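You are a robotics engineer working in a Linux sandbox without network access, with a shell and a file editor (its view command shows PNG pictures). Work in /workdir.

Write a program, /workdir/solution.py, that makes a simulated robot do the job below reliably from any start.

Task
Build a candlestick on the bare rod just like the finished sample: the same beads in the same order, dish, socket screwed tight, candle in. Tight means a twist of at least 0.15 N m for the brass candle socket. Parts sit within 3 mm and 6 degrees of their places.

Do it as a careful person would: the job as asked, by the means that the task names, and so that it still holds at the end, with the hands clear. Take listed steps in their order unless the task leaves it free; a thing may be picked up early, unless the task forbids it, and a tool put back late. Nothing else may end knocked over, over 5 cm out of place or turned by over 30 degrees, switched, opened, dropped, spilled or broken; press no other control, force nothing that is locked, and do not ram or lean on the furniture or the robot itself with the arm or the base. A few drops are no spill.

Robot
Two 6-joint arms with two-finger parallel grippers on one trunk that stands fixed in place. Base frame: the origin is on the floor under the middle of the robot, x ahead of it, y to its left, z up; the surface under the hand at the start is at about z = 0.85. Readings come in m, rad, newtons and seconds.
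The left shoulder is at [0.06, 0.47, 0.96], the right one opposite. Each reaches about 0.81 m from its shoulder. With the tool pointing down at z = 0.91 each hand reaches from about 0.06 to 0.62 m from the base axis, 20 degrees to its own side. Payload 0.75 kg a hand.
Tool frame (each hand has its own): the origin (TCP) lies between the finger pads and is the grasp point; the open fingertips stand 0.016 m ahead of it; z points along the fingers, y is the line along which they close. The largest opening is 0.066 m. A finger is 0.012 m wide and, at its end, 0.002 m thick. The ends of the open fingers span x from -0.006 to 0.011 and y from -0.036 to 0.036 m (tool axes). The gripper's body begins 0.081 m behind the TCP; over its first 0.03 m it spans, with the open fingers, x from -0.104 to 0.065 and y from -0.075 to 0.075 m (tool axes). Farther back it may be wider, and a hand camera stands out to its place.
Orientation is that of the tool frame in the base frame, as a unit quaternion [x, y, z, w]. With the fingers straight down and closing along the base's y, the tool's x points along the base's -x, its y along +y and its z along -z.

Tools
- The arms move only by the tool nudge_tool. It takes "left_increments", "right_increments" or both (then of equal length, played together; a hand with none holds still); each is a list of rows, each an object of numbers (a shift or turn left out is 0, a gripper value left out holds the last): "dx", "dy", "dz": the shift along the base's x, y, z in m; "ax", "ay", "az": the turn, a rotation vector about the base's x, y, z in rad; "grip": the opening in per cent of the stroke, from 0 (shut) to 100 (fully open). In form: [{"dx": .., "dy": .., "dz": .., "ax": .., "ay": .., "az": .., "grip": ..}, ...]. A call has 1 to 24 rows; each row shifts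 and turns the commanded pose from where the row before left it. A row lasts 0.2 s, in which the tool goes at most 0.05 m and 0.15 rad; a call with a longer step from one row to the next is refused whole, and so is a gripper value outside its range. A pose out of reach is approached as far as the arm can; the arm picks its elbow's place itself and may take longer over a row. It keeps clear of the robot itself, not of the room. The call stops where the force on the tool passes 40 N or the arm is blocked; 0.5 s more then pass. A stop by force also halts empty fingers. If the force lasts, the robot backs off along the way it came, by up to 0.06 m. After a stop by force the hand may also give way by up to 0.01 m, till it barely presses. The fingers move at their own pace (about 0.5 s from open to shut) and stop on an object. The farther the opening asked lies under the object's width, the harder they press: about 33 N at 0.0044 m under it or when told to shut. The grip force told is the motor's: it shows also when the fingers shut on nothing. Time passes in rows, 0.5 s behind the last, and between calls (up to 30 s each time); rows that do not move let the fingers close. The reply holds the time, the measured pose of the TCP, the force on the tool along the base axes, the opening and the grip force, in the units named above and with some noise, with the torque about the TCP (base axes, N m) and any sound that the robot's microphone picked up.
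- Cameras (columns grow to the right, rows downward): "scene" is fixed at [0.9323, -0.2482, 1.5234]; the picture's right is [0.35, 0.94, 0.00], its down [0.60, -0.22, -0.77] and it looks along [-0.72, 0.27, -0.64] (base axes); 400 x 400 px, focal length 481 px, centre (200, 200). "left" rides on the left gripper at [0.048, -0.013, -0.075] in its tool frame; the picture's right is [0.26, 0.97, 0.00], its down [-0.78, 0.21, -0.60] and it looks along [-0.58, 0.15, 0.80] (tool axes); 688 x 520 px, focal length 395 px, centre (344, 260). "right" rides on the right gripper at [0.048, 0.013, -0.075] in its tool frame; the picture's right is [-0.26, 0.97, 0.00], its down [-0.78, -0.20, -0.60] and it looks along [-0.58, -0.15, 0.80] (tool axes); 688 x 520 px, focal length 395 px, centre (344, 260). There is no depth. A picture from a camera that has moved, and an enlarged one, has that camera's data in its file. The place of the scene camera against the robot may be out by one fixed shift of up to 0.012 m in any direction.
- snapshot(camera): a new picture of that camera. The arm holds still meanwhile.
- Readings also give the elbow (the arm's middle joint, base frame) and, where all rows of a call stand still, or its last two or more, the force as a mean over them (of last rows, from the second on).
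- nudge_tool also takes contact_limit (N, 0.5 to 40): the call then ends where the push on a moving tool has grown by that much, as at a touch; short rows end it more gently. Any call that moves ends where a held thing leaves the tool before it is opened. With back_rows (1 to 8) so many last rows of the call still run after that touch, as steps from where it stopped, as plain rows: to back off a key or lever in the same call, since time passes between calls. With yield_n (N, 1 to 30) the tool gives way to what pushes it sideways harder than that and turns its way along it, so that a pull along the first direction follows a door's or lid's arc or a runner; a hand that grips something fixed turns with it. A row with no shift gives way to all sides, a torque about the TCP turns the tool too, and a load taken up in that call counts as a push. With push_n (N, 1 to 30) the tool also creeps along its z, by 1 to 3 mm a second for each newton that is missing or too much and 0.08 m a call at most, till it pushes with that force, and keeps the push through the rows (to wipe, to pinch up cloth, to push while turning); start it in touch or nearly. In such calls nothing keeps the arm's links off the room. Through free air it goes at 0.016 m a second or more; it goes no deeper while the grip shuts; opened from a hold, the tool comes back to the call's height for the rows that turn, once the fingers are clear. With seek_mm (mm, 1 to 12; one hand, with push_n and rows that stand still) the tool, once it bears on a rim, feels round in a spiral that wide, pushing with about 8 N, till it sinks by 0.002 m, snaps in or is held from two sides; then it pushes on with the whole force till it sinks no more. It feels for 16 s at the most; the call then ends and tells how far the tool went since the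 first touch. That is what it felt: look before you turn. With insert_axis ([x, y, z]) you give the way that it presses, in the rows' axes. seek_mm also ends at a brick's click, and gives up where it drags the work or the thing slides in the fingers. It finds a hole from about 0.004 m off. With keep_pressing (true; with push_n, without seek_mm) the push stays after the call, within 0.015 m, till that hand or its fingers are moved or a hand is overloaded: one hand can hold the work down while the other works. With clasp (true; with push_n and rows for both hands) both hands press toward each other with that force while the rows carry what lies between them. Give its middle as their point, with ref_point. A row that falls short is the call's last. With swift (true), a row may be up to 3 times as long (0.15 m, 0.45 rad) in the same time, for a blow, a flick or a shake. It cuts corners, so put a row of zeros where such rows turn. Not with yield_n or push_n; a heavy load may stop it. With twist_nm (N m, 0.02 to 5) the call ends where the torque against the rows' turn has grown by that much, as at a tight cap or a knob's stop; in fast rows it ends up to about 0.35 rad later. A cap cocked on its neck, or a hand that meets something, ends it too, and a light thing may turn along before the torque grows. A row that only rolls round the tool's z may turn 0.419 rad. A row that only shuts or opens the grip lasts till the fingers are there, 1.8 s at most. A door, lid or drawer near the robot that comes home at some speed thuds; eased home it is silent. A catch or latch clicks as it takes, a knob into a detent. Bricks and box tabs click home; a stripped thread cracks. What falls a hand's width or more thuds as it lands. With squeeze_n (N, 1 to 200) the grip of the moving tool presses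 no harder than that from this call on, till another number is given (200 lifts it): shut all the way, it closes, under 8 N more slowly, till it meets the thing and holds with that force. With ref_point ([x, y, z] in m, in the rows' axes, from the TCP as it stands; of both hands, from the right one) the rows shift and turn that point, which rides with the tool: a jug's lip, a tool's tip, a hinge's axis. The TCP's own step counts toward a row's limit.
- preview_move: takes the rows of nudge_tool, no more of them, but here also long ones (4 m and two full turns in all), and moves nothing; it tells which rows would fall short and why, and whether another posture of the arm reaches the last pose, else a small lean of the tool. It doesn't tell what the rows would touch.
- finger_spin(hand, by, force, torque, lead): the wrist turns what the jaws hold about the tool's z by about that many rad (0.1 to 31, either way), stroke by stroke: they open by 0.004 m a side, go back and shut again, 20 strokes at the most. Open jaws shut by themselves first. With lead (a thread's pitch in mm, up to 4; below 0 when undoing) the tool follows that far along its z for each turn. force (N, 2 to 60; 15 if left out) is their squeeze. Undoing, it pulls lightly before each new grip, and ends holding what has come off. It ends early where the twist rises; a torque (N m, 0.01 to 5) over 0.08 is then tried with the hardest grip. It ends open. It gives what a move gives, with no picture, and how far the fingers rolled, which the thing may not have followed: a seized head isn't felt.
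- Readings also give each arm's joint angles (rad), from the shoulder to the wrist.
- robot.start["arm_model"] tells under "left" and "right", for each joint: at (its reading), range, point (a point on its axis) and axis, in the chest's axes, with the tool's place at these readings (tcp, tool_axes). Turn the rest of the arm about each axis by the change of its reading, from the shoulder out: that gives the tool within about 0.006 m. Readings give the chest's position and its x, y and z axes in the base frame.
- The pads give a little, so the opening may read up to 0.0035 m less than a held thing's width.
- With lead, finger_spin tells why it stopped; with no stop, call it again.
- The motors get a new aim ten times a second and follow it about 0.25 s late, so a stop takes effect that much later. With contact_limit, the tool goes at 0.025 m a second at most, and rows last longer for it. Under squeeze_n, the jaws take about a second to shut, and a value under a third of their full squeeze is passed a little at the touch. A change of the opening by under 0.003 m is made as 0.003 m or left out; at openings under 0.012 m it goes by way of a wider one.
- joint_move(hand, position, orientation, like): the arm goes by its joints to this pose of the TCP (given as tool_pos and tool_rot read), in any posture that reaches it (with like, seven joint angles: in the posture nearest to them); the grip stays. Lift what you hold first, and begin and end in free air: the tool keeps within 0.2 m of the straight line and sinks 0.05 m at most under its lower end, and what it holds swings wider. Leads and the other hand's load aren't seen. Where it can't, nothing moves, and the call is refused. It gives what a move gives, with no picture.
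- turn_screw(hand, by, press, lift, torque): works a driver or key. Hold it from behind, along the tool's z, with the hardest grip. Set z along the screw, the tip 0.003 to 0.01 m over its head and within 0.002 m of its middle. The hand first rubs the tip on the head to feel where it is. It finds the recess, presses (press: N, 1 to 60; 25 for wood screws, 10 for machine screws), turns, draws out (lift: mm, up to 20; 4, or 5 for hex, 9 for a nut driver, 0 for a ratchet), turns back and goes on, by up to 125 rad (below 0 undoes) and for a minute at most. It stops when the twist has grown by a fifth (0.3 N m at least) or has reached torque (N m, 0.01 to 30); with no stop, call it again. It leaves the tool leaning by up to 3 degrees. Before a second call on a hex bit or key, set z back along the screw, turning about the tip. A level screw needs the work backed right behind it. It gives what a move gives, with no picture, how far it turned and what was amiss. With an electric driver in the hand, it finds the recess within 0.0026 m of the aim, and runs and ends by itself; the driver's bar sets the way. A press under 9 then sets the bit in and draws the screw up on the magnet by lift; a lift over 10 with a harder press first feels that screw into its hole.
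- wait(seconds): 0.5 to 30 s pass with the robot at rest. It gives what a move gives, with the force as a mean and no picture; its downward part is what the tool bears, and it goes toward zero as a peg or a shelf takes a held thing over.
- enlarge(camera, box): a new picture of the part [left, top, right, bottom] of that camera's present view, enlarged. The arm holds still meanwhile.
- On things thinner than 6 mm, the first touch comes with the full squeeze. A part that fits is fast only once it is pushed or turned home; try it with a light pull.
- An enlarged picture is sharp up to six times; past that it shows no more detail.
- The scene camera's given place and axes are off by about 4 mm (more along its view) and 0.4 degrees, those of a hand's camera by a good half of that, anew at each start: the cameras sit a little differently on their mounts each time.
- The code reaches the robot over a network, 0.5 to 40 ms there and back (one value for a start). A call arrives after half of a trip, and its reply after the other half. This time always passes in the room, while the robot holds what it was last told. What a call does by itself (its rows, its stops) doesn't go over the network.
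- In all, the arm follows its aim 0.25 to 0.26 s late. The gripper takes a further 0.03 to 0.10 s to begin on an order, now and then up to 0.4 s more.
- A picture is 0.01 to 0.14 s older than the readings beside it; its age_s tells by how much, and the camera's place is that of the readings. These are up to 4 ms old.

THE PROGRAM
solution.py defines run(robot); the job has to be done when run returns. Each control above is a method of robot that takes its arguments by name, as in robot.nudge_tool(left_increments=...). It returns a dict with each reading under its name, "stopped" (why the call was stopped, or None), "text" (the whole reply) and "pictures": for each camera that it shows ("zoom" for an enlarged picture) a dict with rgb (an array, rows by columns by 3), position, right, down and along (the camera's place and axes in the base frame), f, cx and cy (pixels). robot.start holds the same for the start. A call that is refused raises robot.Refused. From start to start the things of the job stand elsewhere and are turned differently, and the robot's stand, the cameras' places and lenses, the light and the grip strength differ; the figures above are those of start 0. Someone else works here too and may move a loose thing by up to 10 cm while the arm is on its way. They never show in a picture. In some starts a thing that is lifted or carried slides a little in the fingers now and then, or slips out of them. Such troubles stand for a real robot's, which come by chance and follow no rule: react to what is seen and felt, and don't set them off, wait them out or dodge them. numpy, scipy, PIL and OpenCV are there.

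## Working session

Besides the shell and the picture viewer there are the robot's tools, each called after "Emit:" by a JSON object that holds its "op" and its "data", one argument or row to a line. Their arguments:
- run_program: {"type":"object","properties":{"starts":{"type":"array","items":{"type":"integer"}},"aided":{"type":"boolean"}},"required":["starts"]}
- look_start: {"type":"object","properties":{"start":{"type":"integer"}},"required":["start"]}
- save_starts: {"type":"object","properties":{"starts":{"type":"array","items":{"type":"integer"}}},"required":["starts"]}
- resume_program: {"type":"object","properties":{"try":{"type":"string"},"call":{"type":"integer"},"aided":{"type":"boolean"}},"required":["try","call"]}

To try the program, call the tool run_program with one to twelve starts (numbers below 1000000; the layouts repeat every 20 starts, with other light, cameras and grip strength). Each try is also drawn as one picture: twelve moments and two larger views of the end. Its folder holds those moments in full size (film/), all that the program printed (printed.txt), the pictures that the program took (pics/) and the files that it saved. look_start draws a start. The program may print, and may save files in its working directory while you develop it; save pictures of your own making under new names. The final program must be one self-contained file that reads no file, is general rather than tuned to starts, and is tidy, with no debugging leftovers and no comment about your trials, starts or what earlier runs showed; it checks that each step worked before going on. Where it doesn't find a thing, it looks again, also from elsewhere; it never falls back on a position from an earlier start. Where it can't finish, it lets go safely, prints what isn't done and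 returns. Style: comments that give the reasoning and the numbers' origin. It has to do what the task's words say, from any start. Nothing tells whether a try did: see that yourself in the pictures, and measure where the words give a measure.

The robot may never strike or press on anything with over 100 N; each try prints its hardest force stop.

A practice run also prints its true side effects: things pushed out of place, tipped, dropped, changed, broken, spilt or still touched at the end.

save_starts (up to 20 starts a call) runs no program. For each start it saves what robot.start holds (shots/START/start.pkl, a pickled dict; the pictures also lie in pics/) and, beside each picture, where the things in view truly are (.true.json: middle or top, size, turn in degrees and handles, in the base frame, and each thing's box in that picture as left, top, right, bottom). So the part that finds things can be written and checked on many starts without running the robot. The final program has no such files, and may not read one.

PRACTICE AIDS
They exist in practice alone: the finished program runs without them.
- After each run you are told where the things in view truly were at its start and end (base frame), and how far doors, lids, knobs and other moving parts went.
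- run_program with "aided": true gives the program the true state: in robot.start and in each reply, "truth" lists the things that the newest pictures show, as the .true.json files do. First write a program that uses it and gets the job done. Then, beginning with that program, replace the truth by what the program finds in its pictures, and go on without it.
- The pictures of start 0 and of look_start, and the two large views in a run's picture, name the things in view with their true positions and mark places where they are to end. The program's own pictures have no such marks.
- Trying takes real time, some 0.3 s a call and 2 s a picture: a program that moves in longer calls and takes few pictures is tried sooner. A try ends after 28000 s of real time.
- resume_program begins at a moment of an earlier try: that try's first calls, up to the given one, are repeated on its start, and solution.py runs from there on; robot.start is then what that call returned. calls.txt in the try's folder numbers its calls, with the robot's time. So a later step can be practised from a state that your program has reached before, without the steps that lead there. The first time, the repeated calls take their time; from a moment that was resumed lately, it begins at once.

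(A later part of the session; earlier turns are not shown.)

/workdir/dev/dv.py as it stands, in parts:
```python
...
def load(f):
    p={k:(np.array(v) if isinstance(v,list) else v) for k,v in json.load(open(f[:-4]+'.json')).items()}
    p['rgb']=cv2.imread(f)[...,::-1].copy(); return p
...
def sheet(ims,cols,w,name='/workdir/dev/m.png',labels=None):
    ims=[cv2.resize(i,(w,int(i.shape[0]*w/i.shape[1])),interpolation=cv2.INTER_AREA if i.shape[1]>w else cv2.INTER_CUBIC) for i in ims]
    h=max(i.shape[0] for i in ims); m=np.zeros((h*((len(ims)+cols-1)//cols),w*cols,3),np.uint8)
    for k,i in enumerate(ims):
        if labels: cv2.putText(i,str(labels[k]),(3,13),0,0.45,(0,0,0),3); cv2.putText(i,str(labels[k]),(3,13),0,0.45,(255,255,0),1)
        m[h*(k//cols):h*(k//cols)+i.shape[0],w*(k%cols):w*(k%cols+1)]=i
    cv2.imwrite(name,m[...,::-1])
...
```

Emit:
{"op": "run_program", "data": {
  "starts": [20,21,27,28,29,34,35,36,38,39]
}}

```text
start 20: the program ran to its end; ended at 0 s after 9 calls; force stops 0; side effects: none; picture: runs/010_start20/film.png
truly, at the start (base frame, m): candlestick foot middle [0.35, 0.022, 0.939], turned -86.0 degrees; teal cone bead middle [0.351, -0.186, 0.86], turned -40.0 degrees; yellow ball bead middle [0.26, 0.008, 0.863], turned 159.0 degrees; purple ring bead middle [0.457, -0.054, 0.857], turned -79.0 degrees; pink drum bead middle [0.312, 0.239, 0.861], turned -4.0 degrees; black disc bead middle [0.275, -0.088, 0.856], turned -93.0 degrees; orange spindle bead middle [0.323, 0.142, 0.86], turned -43.0 degrees; green ball bead middle [0.275, -0.23, 0.863], turned -159.0 degrees; grey drip dish middle [0.441, 0.135, 0.855], turned -88.0 degrees; cream candle middle [0.27, -0.177, 0.89], turned 46.0 degrees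; brass candle socket middle [0.375, -0.306, 0.865], turned 119.0 degrees; finished sample candlestick middle [0.405, 0.256, 0.98], turned -83.0 degrees; blue ball bead middle [0.356, -0.08, 0.863], turned -90.0 degrees; candle block middle [0.438, -0.17, 0.862], turned -90.0 degrees; red ring bead middle [0.452, 0.03, 0.857], turned -90.0 degrees; clean paper cup middle [0.55, 0.19, 0.892], turned -40.0 degrees
truly, at the end (base frame, m): candlestick foot middle [0.35, 0.022, 0.939], turned -86.0 degrees; teal cone bead middle [0.351, -0.186, 0.86], turned -40.0 degrees; yellow ball bead middle [0.26, 0.008, 0.863], turned 159.0 degrees; purple ring bead middle [0.457, -0.054, 0.857], turned -79.0 degrees; pink drum bead middle [0.312, 0.239, 0.861], turned -4.0 degrees; black disc bead middle [0.275, -0.088, 0.856], turned -93.0 degrees; orange spindle bead middle [0.323, 0.142, 0.86], turned -43.0 degrees; green ball bead middle [0.275, -0.23, 0.863], turned -159.0 degrees; grey drip dish middle [0.441, 0.135, 0.855], turned -88.0 degrees; cream candle middle [0.27, -0.177, 0.89], turned 46.0 degrees; brass candle socket middle [0.375, -0.306, 0.865], turned 119.0 degrees; finished sample candlestick middle [0.405, 0.256, 0.98], turned -83.0 degrees; blue ball bead middle [0.356, -0.08, 0.863], turned -90.0 degrees; candle block middle [0.438, -0.17, 0.862], turned -90.0 degrees; red ring bead middle [0.452, 0.03, 0.857], turned -90.0 degrees; clean paper cup middle [0.55, 0.19, 0.892], turned -40.0 degrees

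start 21: the program ran to its end; ended at 0 s after 9 calls; force stops 0; side effects: none; picture: runs/010_start21/film.png
truly, at the start (base frame, m): candlestick foot middle [0.335, 0.068, 0.939], turned -91.0 degrees; teal cone bead middle [0.429, -0.205, 0.86], turned -75.0 degrees; yellow ball bead middle [0.258, 0.221, 0.863], turned 102.0 degrees; purple ring bead middle [0.44, -0.031, 0.857], turned -84.0 degrees; pink drum bead middle [0.295, 0.29, 0.861], turned 147.0 degrees; black disc bead middle [0.288, -0.03, 0.856], turned -90.0 degrees; orange spindle bead middle [0.325, 0.162, 0.86], turned -95.0 degrees; green ball bead middle [0.378, -0.103, 0.863], turned -4.0 degrees; grey drip dish middle [0.433, 0.18, 0.855], turned -115.0 degrees; cream candle middle [0.282, -0.189, 0.89], turned 110.0 degrees; brass candle socket middle [0.332, -0.234, 0.865], turned 13.0 degrees; blue ball bead middle [0.356, -0.03, 0.863], turned -90.0 degrees; finished sample candlestick middle [0.419, 0.311, 0.98], turned -76.0 degrees; candle block middle [0.438, -0.12, 0.862], turned -90.0 degrees; red ring bead middle [0.452, 0.08, 0.857], turned -90.0 degrees; clean paper cup middle [0.55, 0.05, 0.892], turned -80.0 degrees
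truly, at the end (base frame, m): candlestick foot middle [0.335, 0.068, 0.939], turned -91.0 degrees; teal cone bead middle [0.429, -0.205, 0.86], turned -75.0 degrees; yellow ball bead middle [0.258, 0.221, 0.863], turned 102.0 degrees; purple ring bead middle [0.44, -0.031, 0.857], turned -84.0 degrees; pink drum bead middle [0.295, 0.29, 0.861], turned 147.0 degrees; black disc bead middle [0.288, -0.03, 0.856], turned -90.0 degrees; orange spindle bead middle [0.325, 0.162, 0.86], turned -95.0 degrees; green ball bead middle [0.378, -0.103, 0.863], turned -4.0 degrees; grey drip dish middle [0.433, 0.18, 0.855], turned -115.0 degrees; cream candle middle [0.282, -0.189, 0.89], turned 110.0 degrees; brass candle socket middle [0.332, -0.234, 0.865], turned 13.0 degrees; blue ball bead middle [0.356, -0.03, 0.863], turned -90.0 degrees; finished sample candlestick middle [0.419, 0.311, 0.98], turned -76.0 degrees; candle block middle [0.438, -0.12, 0.862], turned -90.0 degrees; red ring bead middle [0.452, 0.08, 0.857], turned -90.0 degrees; clean paper cup middle [0.55, 0.05, 0.892], turned -80.0 degrees

start 27: the program ran to its end; ended at 0 s after 9 calls; force stops 0; side effects: none; picture: runs/010_start27/film.png
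truly, at the start (base frame, m): candlestick foot middle [0.406, -0.045, 0.939], turned -94.0 degrees; teal cone bead middle [0.357, -0.311, 0.86], turned -25.0 degrees; yellow ball bead middle [0.399, 0.051, 0.863], turned 32.0 degrees; purple ring bead middle [0.473, -0.158, 0.857], turned -100.0 degrees; pink drum bead middle [0.503, 0.06, 0.861], turned -13.0 degrees; black disc bead middle [0.35, -0.189, 0.856], turned -88.0 degrees; orange spindle bead middle [0.303, -0.109, 0.86], turned 108.0 degrees; green ball bead middle [0.504, -0.342, 0.863], turned -44.0 degrees; grey drip dish middle [0.306, 0.162, 0.854], turned 88.0 degrees; cream candle middle [0.454, -0.429, 0.89], turned -119.0 degrees; brass candle socket middle [0.329, -0.458, 0.865], turned -165.0 degrees; blue ball bead middle [0.406, -0.18, 0.863], turned -90.0 degrees; finished sample candlestick middle [0.45, 0.166, 0.98], turned -76.0 degrees; candle block middle [0.488, -0.27, 0.862], turned -90.0 degrees; red ring bead middle [0.502, -0.07, 0.857], turned -90.0 degrees; scale tare button middle [0.594, -0.335, 0.869], slid to -0.0 (shut 0.0, open 0.002)
truly, at the end (base frame, m): candlestick foot middle [0.406, -0.045, 0.939], turned -94.0 degrees; teal cone bead middle [0.357, -0.311, 0.86], turned -25.0 degrees; yellow ball bead middle [0.399, 0.051, 0.863], turned 32.0 degrees; purple ring bead middle [0.473, -0.158, 0.857], turned -100.0 degrees; pink drum bead middle [0.503, 0.06, 0.861], turned -13.0 degrees; black disc bead middle [0.35, -0.189, 0.856], turned -88.0 degrees; orange spindle bead middle [0.303, -0.109, 0.86], turned 108.0 degrees; green ball bead middle [0.504, -0.342, 0.863], turned -44.0 degrees; grey drip dish middle [0.306, 0.162, 0.854], turned 88.0 degrees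; cream candle middle [0.454, -0.429, 0.89], turned -119.0 degrees; brass candle socket middle [0.329, -0.458, 0.865], turned -165.0 degrees; blue ball bead middle [0.406, -0.18, 0.863], turned -90.0 degrees; finished sample candlestick middle [0.45, 0.166, 0.98], turned -76.0 degrees; candle block middle [0.488, -0.27, 0.862], turned -90.0 degrees; red ring bead middle [0.502, -0.07, 0.857], turned -90.0 degrees; scale tare button middle [0.594, -0.335, 0.869], slid to -0.0 (shut 0.0, open 0.002)
truly, parts that move: scale tare button slides from 0 (shut) to 2 (open) mm: -0 at the start, -0 to -0 on the way, -0 at the end

start 28: the program ran to its end; ended at 0 s after 9 calls; force stops 0; side effects: none; picture: runs/010_start28/film.png
truly, at the start (base frame, m): candlestick foot middle [0.405, -0.032, 0.939], turned -95.0 degrees; teal cone bead middle [0.327, -0.287, 0.86], turned -30.0 degrees; yellow ball bead middle [0.317, 0.106, 0.863], turned -129.0 degrees; purple ring bead middle [0.474, -0.134, 0.857], turned -86.0 degrees; pink drum bead middle [0.318, 0.187, 0.861], turned -104.0 degrees; black disc bead middle [0.303, 0.014, 0.856], turned 1.0 degrees; orange spindle bead middle [0.406, 0.079, 0.86], turned -94.0 degrees; green ball bead middle [0.39, -0.384, 0.863], turned 0.0 degrees; grey drip dish middle [0.487, 0.076, 0.855], turned -82.0 degrees; cream candle middle [0.335, -0.168, 0.89], turned -72.0 degrees; brass candle socket middle [0.371, -0.222, 0.865], turned -99.0 degrees; finished sample candlestick middle [0.443, 0.188, 0.98], turned -83.0 degrees; blue ball bead middle [0.406, -0.13, 0.863], turned -90.0 degrees; candle block middle [0.488, -0.22, 0.862], turned -90.0 degrees; red ring bead middle [0.502,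 -0.02, 0.857], turned -90.0 degrees; clean paper cup middle [0.59, 0.235, 0.892], turned -95.0 degrees
truly, at the end (base frame, m): candlestick foot middle [0.405, -0.032, 0.939], turned -95.0 degrees; teal cone bead middle [0.327, -0.287, 0.86], turned -30.0 degrees; yellow ball bead middle [0.317, 0.106, 0.863], turned -129.0 degrees; purple ring bead middle [0.474, -0.134, 0.857], turned -86.0 degrees; pink drum bead middle [0.318, 0.187, 0.861], turned -104.0 degrees; black disc bead middle [0.303, 0.014, 0.856], turned 1.0 degrees; orange spindle bead middle [0.406, 0.079, 0.86], turned -94.0 degrees; green ball bead middle [0.39, -0.384, 0.863], turned 0.0 degrees; grey drip dish middle [0.487, 0.076, 0.855], turned -82.0 degrees; cream candle middle [0.335, -0.168, 0.89], turned -72.0 degrees; brass candle socket middle [0.371, -0.222, 0.865], turned -99.0 degrees; finished sample candlestick middle [0.443, 0.188, 0.98], turned -83.0 degrees; blue ball bead middle [0.406, -0.13, 0.863], turned -90.0 degrees; candle block middle [0.488, -0.22, 0.862], turned -90.0 degrees; red ring bead middle [0.502, -0.02, 0.857], turned -90.0 degrees; clean paper cup middle [0.59, 0.235, 0.892], turned -95.0 degrees

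start 29: the program ran to its end; ended at 0 s after 9 calls; force stops 0; side effects: none; picture: runs/010_start29/film.png
truly, at the start (base frame, m): candlestick foot middle [0.303, 0.098, 0.939], turned 9.0 degrees; teal cone bead middle [0.36, -0.174, 0.86], turned -18.0 degrees; yellow ball bead middle [0.298, 0.207, 0.863], turned -8.0 degrees; purple ring bead middle [0.421, -0.015, 0.857], turned -65.0 degrees; pink drum bead middle [0.29, 0.326, 0.861], turned 28.0 degrees; black disc bead middle [0.278, -0.003, 0.856], turned -86.0 degrees; orange spindle bead middle [0.361, 0.201, 0.86], turned -97.0 degrees; green ball bead middle [0.278, -0.139, 0.863], turned -131.0 degrees; grey drip dish middle [0.438, 0.2, 0.855], turned -93.0 degrees; cream candle middle [0.277, -0.277, 0.89], turned 55.0 degrees; brass candle socket middle [0.334, -0.105, 0.865], turned -121.0 degrees; finished sample candlestick middle [0.405, 0.301, 0.98], turned -86.0 degrees; steel plate middle [0.583, -0.453, 0.864], turned -90.0 degrees; steel plate middle [0.583, -0.452, 0.86], turned -90.0 degrees; clean paper cup middle [0.54, 0.335, 0.892], turned -95.0 degrees; clean paper cup middle [0.55, 0.24, 0.892], turned -40.0 degrees
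truly, at the end (base frame, m): candlestick foot middle [0.303, 0.098, 0.939], turned 9.0 degrees; teal cone bead middle [0.36, -0.174, 0.86], turned -18.0 degrees; yellow ball bead middle [0.298, 0.207, 0.863], turned -8.0 degrees; purple ring bead middle [0.421, -0.015, 0.857], turned -65.0 degrees; pink drum bead middle [0.29, 0.326, 0.861], turned 28.0 degrees; black disc bead middle [0.278, -0.003, 0.856], turned -86.0 degrees; orange spindle bead middle [0.361, 0.201, 0.86], turned -97.0 degrees; green ball bead middle [0.278, -0.139, 0.863], turned -131.0 degrees; grey drip dish middle [0.438, 0.2, 0.855], turned -93.0 degrees; cream candle middle [0.277, -0.277, 0.89], turned 55.0 degrees; brass candle socket middle [0.334, -0.105, 0.865], turned -121.0 degrees; finished sample candlestick middle [0.405, 0.301, 0.98], turned -86.0 degrees; steel plate middle [0.583, -0.453, 0.864], turned -90.0 degrees; steel plate middle [0.583, -0.452, 0.86], turned -90.0 degrees; clean paper cup middle [0.54, 0.335, 0.892], turned -95.0 degrees; clean paper cup middle [0.55, 0.24, 0.892], turned -40.0 degrees

start 34: the program ran to its end; ended at 0 s after 9 calls; force stops 0; side effects: none; picture: runs/010_start34/film.png
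truly, at the start (base frame, m): candlestick foot middle [0.381, 0.083, 0.939], turned -90.0 degrees; teal cone bead middle [0.414, -0.27, 0.86], turned -11.0 degrees; yellow ball bead middle [0.332, 0.338, 0.863], turned -136.0 degrees; purple ring bead middle [0.483, -0.002, 0.857], turned -70.0 degrees; pink drum bead middle [0.333, 0.258, 0.861], turned -76.0 degrees; black disc bead middle [0.34, -0.039, 0.856], turned -99.0 degrees; orange spindle bead middle [0.36, 0.18, 0.86], turned -101.0 degrees; green ball bead middle [0.404, -0.101, 0.863], turned -147.0 degrees; grey drip dish middle [0.451, 0.187, 0.855], turned -76.0 degrees; cream candle middle [0.4, -0.206, 0.89], turned -45.0 degrees; brass candle socket middle [0.492, -0.237, 0.865], turned -156.0 degrees; finished sample candlestick middle [0.46, 0.3, 0.98], turned -75.0 degrees; blue ball bead middle [0.406, -0.03, 0.863], turned -90.0 degrees; candle block middle [0.488, -0.12, 0.862], turned -90.0 degrees; red ring bead middle [0.502, 0.08, 0.857], turned -90.0 degrees; clean paper cup middle [0.59, 0.335, 0.892], turned -95.0 degrees
truly, at the end (base frame, m): candlestick foot middle [0.381, 0.083, 0.939], turned -90.0 degrees; teal cone bead middle [0.414, -0.27, 0.86], turned -11.0 degrees; yellow ball bead middle [0.332, 0.338, 0.863], turned -136.0 degrees; purple ring bead middle [0.483, -0.002, 0.857], turned -70.0 degrees; pink drum bead middle [0.333, 0.258, 0.861], turned -76.0 degrees; black disc bead middle [0.34, -0.039, 0.856], turned -99.0 degrees; orange spindle bead middle [0.36, 0.18, 0.86], turned -101.0 degrees; green ball bead middle [0.404, -0.101, 0.863], turned -147.0 degrees; grey drip dish middle [0.451, 0.187, 0.855], turned -76.0 degrees; cream candle middle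 [0.4, -0.206, 0.89], turned -45.0 degrees; brass candle socket middle [0.492, -0.237, 0.865], turned -156.0 degrees; finished sample candlestick middle [0.46, 0.3, 0.98], turned -75.0 degrees; blue ball bead middle [0.406, -0.03, 0.863], turned -90.0 degrees; candle block middle [0.488, -0.12, 0.862], turned -90.0 degrees; red ring bead middle [0.502, 0.08, 0.857], turned -90.0 degrees; clean paper cup middle [0.59, 0.335, 0.892], turned -95.0 degrees

start 35: the program ran to its end; ended at 0 s after 9 calls; force stops 0; side effects: none; picture: runs/010_start35/film.png
truly, at the start (base frame, m): candlestick foot middle [0.346, -0.037, 0.939], turned -90.0 degrees; teal cone bead middle [0.359, -0.215, 0.86], turned -2.0 degrees; yellow ball bead middle [0.242, 0.091, 0.863], turned -104.0 degrees; purple ring bead middle [0.444, -0.11, 0.857], turned -88.0 degrees; pink drum bead middle [0.271, 0.176, 0.861], turned -119.0 degrees; black disc bead middle [0.25, -0.006, 0.856], turned 87.0 degrees; orange spindle bead middle [0.309, 0.096, 0.86], turned -83.0 degrees; green ball bead middle [0.287, -0.203, 0.863], turned 97.0 degrees; grey drip dish middle [0.409, 0.089, 0.855], turned -110.0 degrees; cream candle middle [0.268, -0.148, 0.89], turned -34.0 degrees; brass candle socket middle [0.339, -0.333, 0.865], turned 165.0 degrees; finished sample candlestick middle [0.38, 0.207, 0.98], turned -73.0 degrees; blue ball bead middle [0.356, -0.13, 0.863], turned -90.0 degrees; red ring bead middle [0.452, -0.02, 0.857], turned -90.0 degrees; candle block middle [0.438, -0.22, 0.862], turned -90.0 degrees; clean paper cup middle [0.54, 0.045, 0.892], turned -125.0 degrees
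truly, at the end (base frame, m): candlestick foot middle [0.346, -0.037, 0.939], turned -90.0 degrees; teal cone bead middle [0.359, -0.215, 0.86], turned -2.0 degrees; yellow ball bead middle [0.242, 0.091, 0.863], turned -104.0 degrees; purple ring bead middle [0.444, -0.11, 0.857], turned -88.0 degrees; pink drum bead middle [0.271, 0.176, 0.861], turned -119.0 degrees; black disc bead middle [0.25, -0.006, 0.856], turned 87.0 degrees; orange spindle bead middle [0.309, 0.096, 0.86], turned -83.0 degrees; green ball bead middle [0.287, -0.203, 0.863], turned 97.0 degrees; grey drip dish middle [0.409, 0.089, 0.855], turned -110.0 degrees; cream candle middle [0.268, -0.148, 0.89], turned -34.0 degrees; brass candle socket middle [0.339, -0.333, 0.865], turned 165.0 degrees; finished sample candlestick middle [0.38, 0.207, 0.98], turned -73.0 degrees; blue ball bead middle [0.356, -0.13, 0.863], turned -90.0 degrees; red ring bead middle [0.452, -0.02, 0.857], turned -90.0 degrees; candle block middle [0.438, -0.22, 0.862], turned -90.0 degrees; clean paper cup middle [0.54, 0.045, 0.892], turned -125.0 degrees

start 36: the program ran to its end; ended at 0 s after 9 calls; force stops 0; side effects: none; picture: runs/010_start36/film.png
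truly, at the start (base frame, m): candlestick foot middle [0.375, -0.027, 0.939], turned -97.0 degrees; teal cone bead middle [0.43, -0.305, 0.86], turned 54.0 degrees; yellow ball bead middle [0.309, 0.089, 0.863], turned -88.0 degrees; purple ring bead middle [0.496, -0.099, 0.857], turned -5.0 degrees; pink drum bead middle [0.31, 0.205, 0.861], turned 89.0 degrees; black disc bead middle [0.331, -0.137, 0.856], turned 73.0 degrees; orange spindle bead middle [0.404, 0.083, 0.86], turned -84.0 degrees; green ball bead middle [0.332, -0.318, 0.863], turned -110.0 degrees; grey drip dish middle [0.479, 0.054, 0.855], turned -97.0 degrees; cream candle middle [0.456, -0.405, 0.89], turned -156.0 degrees; brass candle socket middle [0.353, -0.232, 0.865], turned -45.0 degrees; finished sample candlestick middle [0.409, 0.192, 0.98], turned -97.0 degrees; blue ball bead middle [0.406, -0.13, 0.863], turned -90.0 degrees; red ring bead middle [0.502, -0.02, 0.857], turned -90.0 degrees; candle block middle [0.488, -0.22, 0.862], turned -90.0 degrees; clean paper cup middle [0.59, 0.235, 0.892], turned -95.0 degrees
truly, at the end (base frame, m): candlestick foot middle [0.375, -0.027, 0.939], turned -97.0 degrees; teal cone bead middle [0.43, -0.305, 0.86], turned 54.0 degrees; yellow ball bead middle [0.309, 0.089, 0.863], turned -88.0 degrees; purple ring bead middle [0.496, -0.099, 0.857], turned -5.0 degrees; pink drum bead middle [0.31, 0.205, 0.861], turned 89.0 degrees; black disc bead middle [0.331, -0.137, 0.856], turned 73.0 degrees; orange spindle bead middle [0.404, 0.083, 0.86], turned -84.0 degrees; green ball bead middle [0.332, -0.318, 0.863], turned -110.0 degrees; grey drip dish middle [0.479, 0.054, 0.855], turned -97.0 degrees; cream candle middle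 [0.456, -0.405, 0.89], turned -156.0 degrees; brass candle socket middle [0.353, -0.232, 0.865], turned -45.0 degrees; finished sample candlestick middle [0.409, 0.192, 0.98], turned -97.0 degrees; blue ball bead middle [0.406, -0.13, 0.863], turned -90.0 degrees; red ring bead middle [0.502, -0.02, 0.857], turned -90.0 degrees; candle block middle [0.488, -0.22, 0.862], turned -90.0 degrees; clean paper cup middle [0.59, 0.235, 0.892], turned -95.0 degrees

start 38: the program ran to its end; ended at 0 s after 9 calls; force stops 0; side effects: none; picture: runs/010_start38/film.png
truly, at the start (base frame, m): candlestick foot middle [0.395, -0.02, 0.939], turned -90.0 degrees; teal cone bead middle [0.353, -0.244, 0.86], turned 18.0 degrees; yellow ball bead middle [0.31, -0.012, 0.863], turned -112.0 degrees; purple ring bead middle [0.48, -0.126, 0.857], turned 170.0 degrees; pink drum bead middle [0.314, 0.169, 0.861], turned 22.0 degrees; black disc bead middle [0.346, -0.118, 0.856], turned -105.0 degrees; orange spindle bead middle [0.379, 0.092, 0.86], turned 43.0 degrees; green ball bead middle [0.459, -0.299, 0.863], turned -41.0 degrees; grey drip dish middle [0.482, 0.108, 0.855], turned -93.0 degrees; cream candle middle [0.387, -0.317, 0.89], turned 171.0 degrees; brass candle socket middle [0.42, -0.212, 0.865], turned 38.0 degrees; finished sample candlestick middle [0.444, 0.211, 0.98], turned -82.0 degrees; blue ball bead middle [0.406, -0.13, 0.863], turned -90.0 degrees; red ring bead middle [0.502, -0.02, 0.857], turned -90.0 degrees; candle block middle [0.488, -0.22, 0.862], turned -90.0 degrees; clean paper cup middle [0.59, 0.045, 0.892], turned -125.0 degrees
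truly, at the end (base frame, m): candlestick foot middle [0.395, -0.02, 0.939], turned -90.0 degrees; teal cone bead middle [0.353, -0.244, 0.86], turned 18.0 degrees; yellow ball bead middle [0.31, -0.012, 0.863], turned -112.0 degrees; purple ring bead middle [0.48, -0.126, 0.857], turned 170.0 degrees; pink drum bead middle [0.314, 0.169, 0.861], turned 22.0 degrees; black disc bead middle [0.346, -0.118, 0.856], turned -105.0 degrees; orange spindle bead middle [0.379, 0.092, 0.86], turned 43.0 degrees; green ball bead middle [0.459, -0.299, 0.863], turned -41.0 degrees; grey drip dish middle [0.482, 0.108, 0.855], turned -93.0 degrees; cream candle middle [0.387, -0.317, 0.89], turned 171.0 degrees; brass candle socket middle [0.42, -0.212, 0.865], turned 38.0 degrees; finished sample candlestick middle [0.444, 0.211, 0.98], turned -82.0 degrees; blue ball bead middle [0.406, -0.13, 0.863], turned -90.0 degrees; red ring bead middle [0.502, -0.02, 0.857], turned -90.0 degrees; candle block middle [0.488, -0.22, 0.862], turned -90.0 degrees; clean paper cup middle [0.59, 0.045, 0.892], turned -125.0 degrees

start 39: the program ran to its end; ended at 0 s after 9 calls; force stops 0; side effects: none; picture: runs/010_start39/film.png
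truly, at the start (base frame, m): candlestick foot middle [0.348, -0.032, 0.939], turned -92.0 degrees; teal cone bead middle [0.276, -0.201, 0.86], turned 87.0 degrees; yellow ball bead middle [0.258, -0.059, 0.863], turned 117.0 degrees; purple ring bead middle [0.455, -0.107, 0.857], turned -76.0 degrees; pink drum bead middle [0.285, 0.213, 0.861], turned 118.0 degrees; black disc bead middle [0.288, -0.13, 0.856], turned -90.0 degrees; orange spindle bead middle [0.308, 0.079, 0.86], turned 11.0 degrees; green ball bead middle [0.449, -0.303, 0.863], turned 57.0 degrees; grey drip dish middle [0.407, 0.075, 0.855], turned -83.0 degrees; cream candle middle [0.38, -0.21, 0.896], turned -120.0 degrees; brass candle socket middle [0.344, -0.381, 0.865], turned -85.0 degrees; blue ball bead middle [0.356, -0.13, 0.863], turned -90.0 degrees; candle block middle [0.38, -0.21, 0.862], turned -120.0 degrees; finished sample candlestick middle [0.415, 0.209, 0.98], turned -69.0 degrees; red ring bead middle [0.452, -0.02, 0.857], turned -90.0 degrees; clean paper cup middle [0.55, -0.05, 0.892], turned -80.0 degrees
truly, at the end (base frame, m): candlestick foot middle [0.348, -0.032, 0.939], turned -92.0 degrees; teal cone bead middle [0.276, -0.201, 0.86], turned 87.0 degrees; yellow ball bead middle [0.258, -0.059, 0.863], turned 117.0 degrees; purple ring bead middle [0.455, -0.107, 0.857], turned -76.0 degrees; pink drum bead middle [0.285, 0.213, 0.861], turned 118.0 degrees; black disc bead middle [0.288, -0.13, 0.856], turned -90.0 degrees; orange spindle bead middle [0.308, 0.079, 0.86], turned 11.0 degrees; green ball bead middle [0.449, -0.303, 0.863], turned 57.0 degrees; grey drip dish middle [0.407, 0.075, 0.855], turned -83.0 degrees; cream candle middle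 [0.38, -0.21, 0.896], turned -120.0 degrees; brass candle socket middle [0.344, -0.381, 0.865], turned -85.0 degrees; blue ball bead middle [0.356, -0.13, 0.863], turned -90.0 degrees; candle block middle [0.38, -0.21, 0.862], turned -120.0 degrees; finished sample candlestick middle [0.415, 0.209, 0.98], turned -69.0 degrees; red ring bead middle [0.452, -0.02, 0.857], turned -90.0 degrees; clean paper cup middle [0.55, -0.05, 0.892], turned -80.0 degrees
```

```bash
cd /workdir; cat > dev/d2.py <<'E'
exec(open('/workdir/dev/dv.py').read())
ims=[];lab=[]
for s in (20,21,27,28,29,34,35,36,38):
    M=pickle.load(open(f'/workdir/runs/010_start{s}/mosaic.pkl','rb')); ims.append(M['pic']['rgb'][180:1080]); lab.append(s)
print(M['meta'],M['start']['pictures']['scene']['f'])
sheet(ims,3,640,labels=lab)
E
python3 dev/d2.py
```

```text
[[(1494.5, 600.2, 600.2), (1493.4, 200.0, 599.7), (1494.5, -200.2, 600.2)], [(1493.4, 599.7, 200.0), (1493.4, 200.0, 200.0), (1493.4, -199.7, 200.0)], [(1494.5, 600.2, -200.2), (1493.4, 200.0, -199.7), (1494.5, -200.2, -200.2)]] 498.1
```

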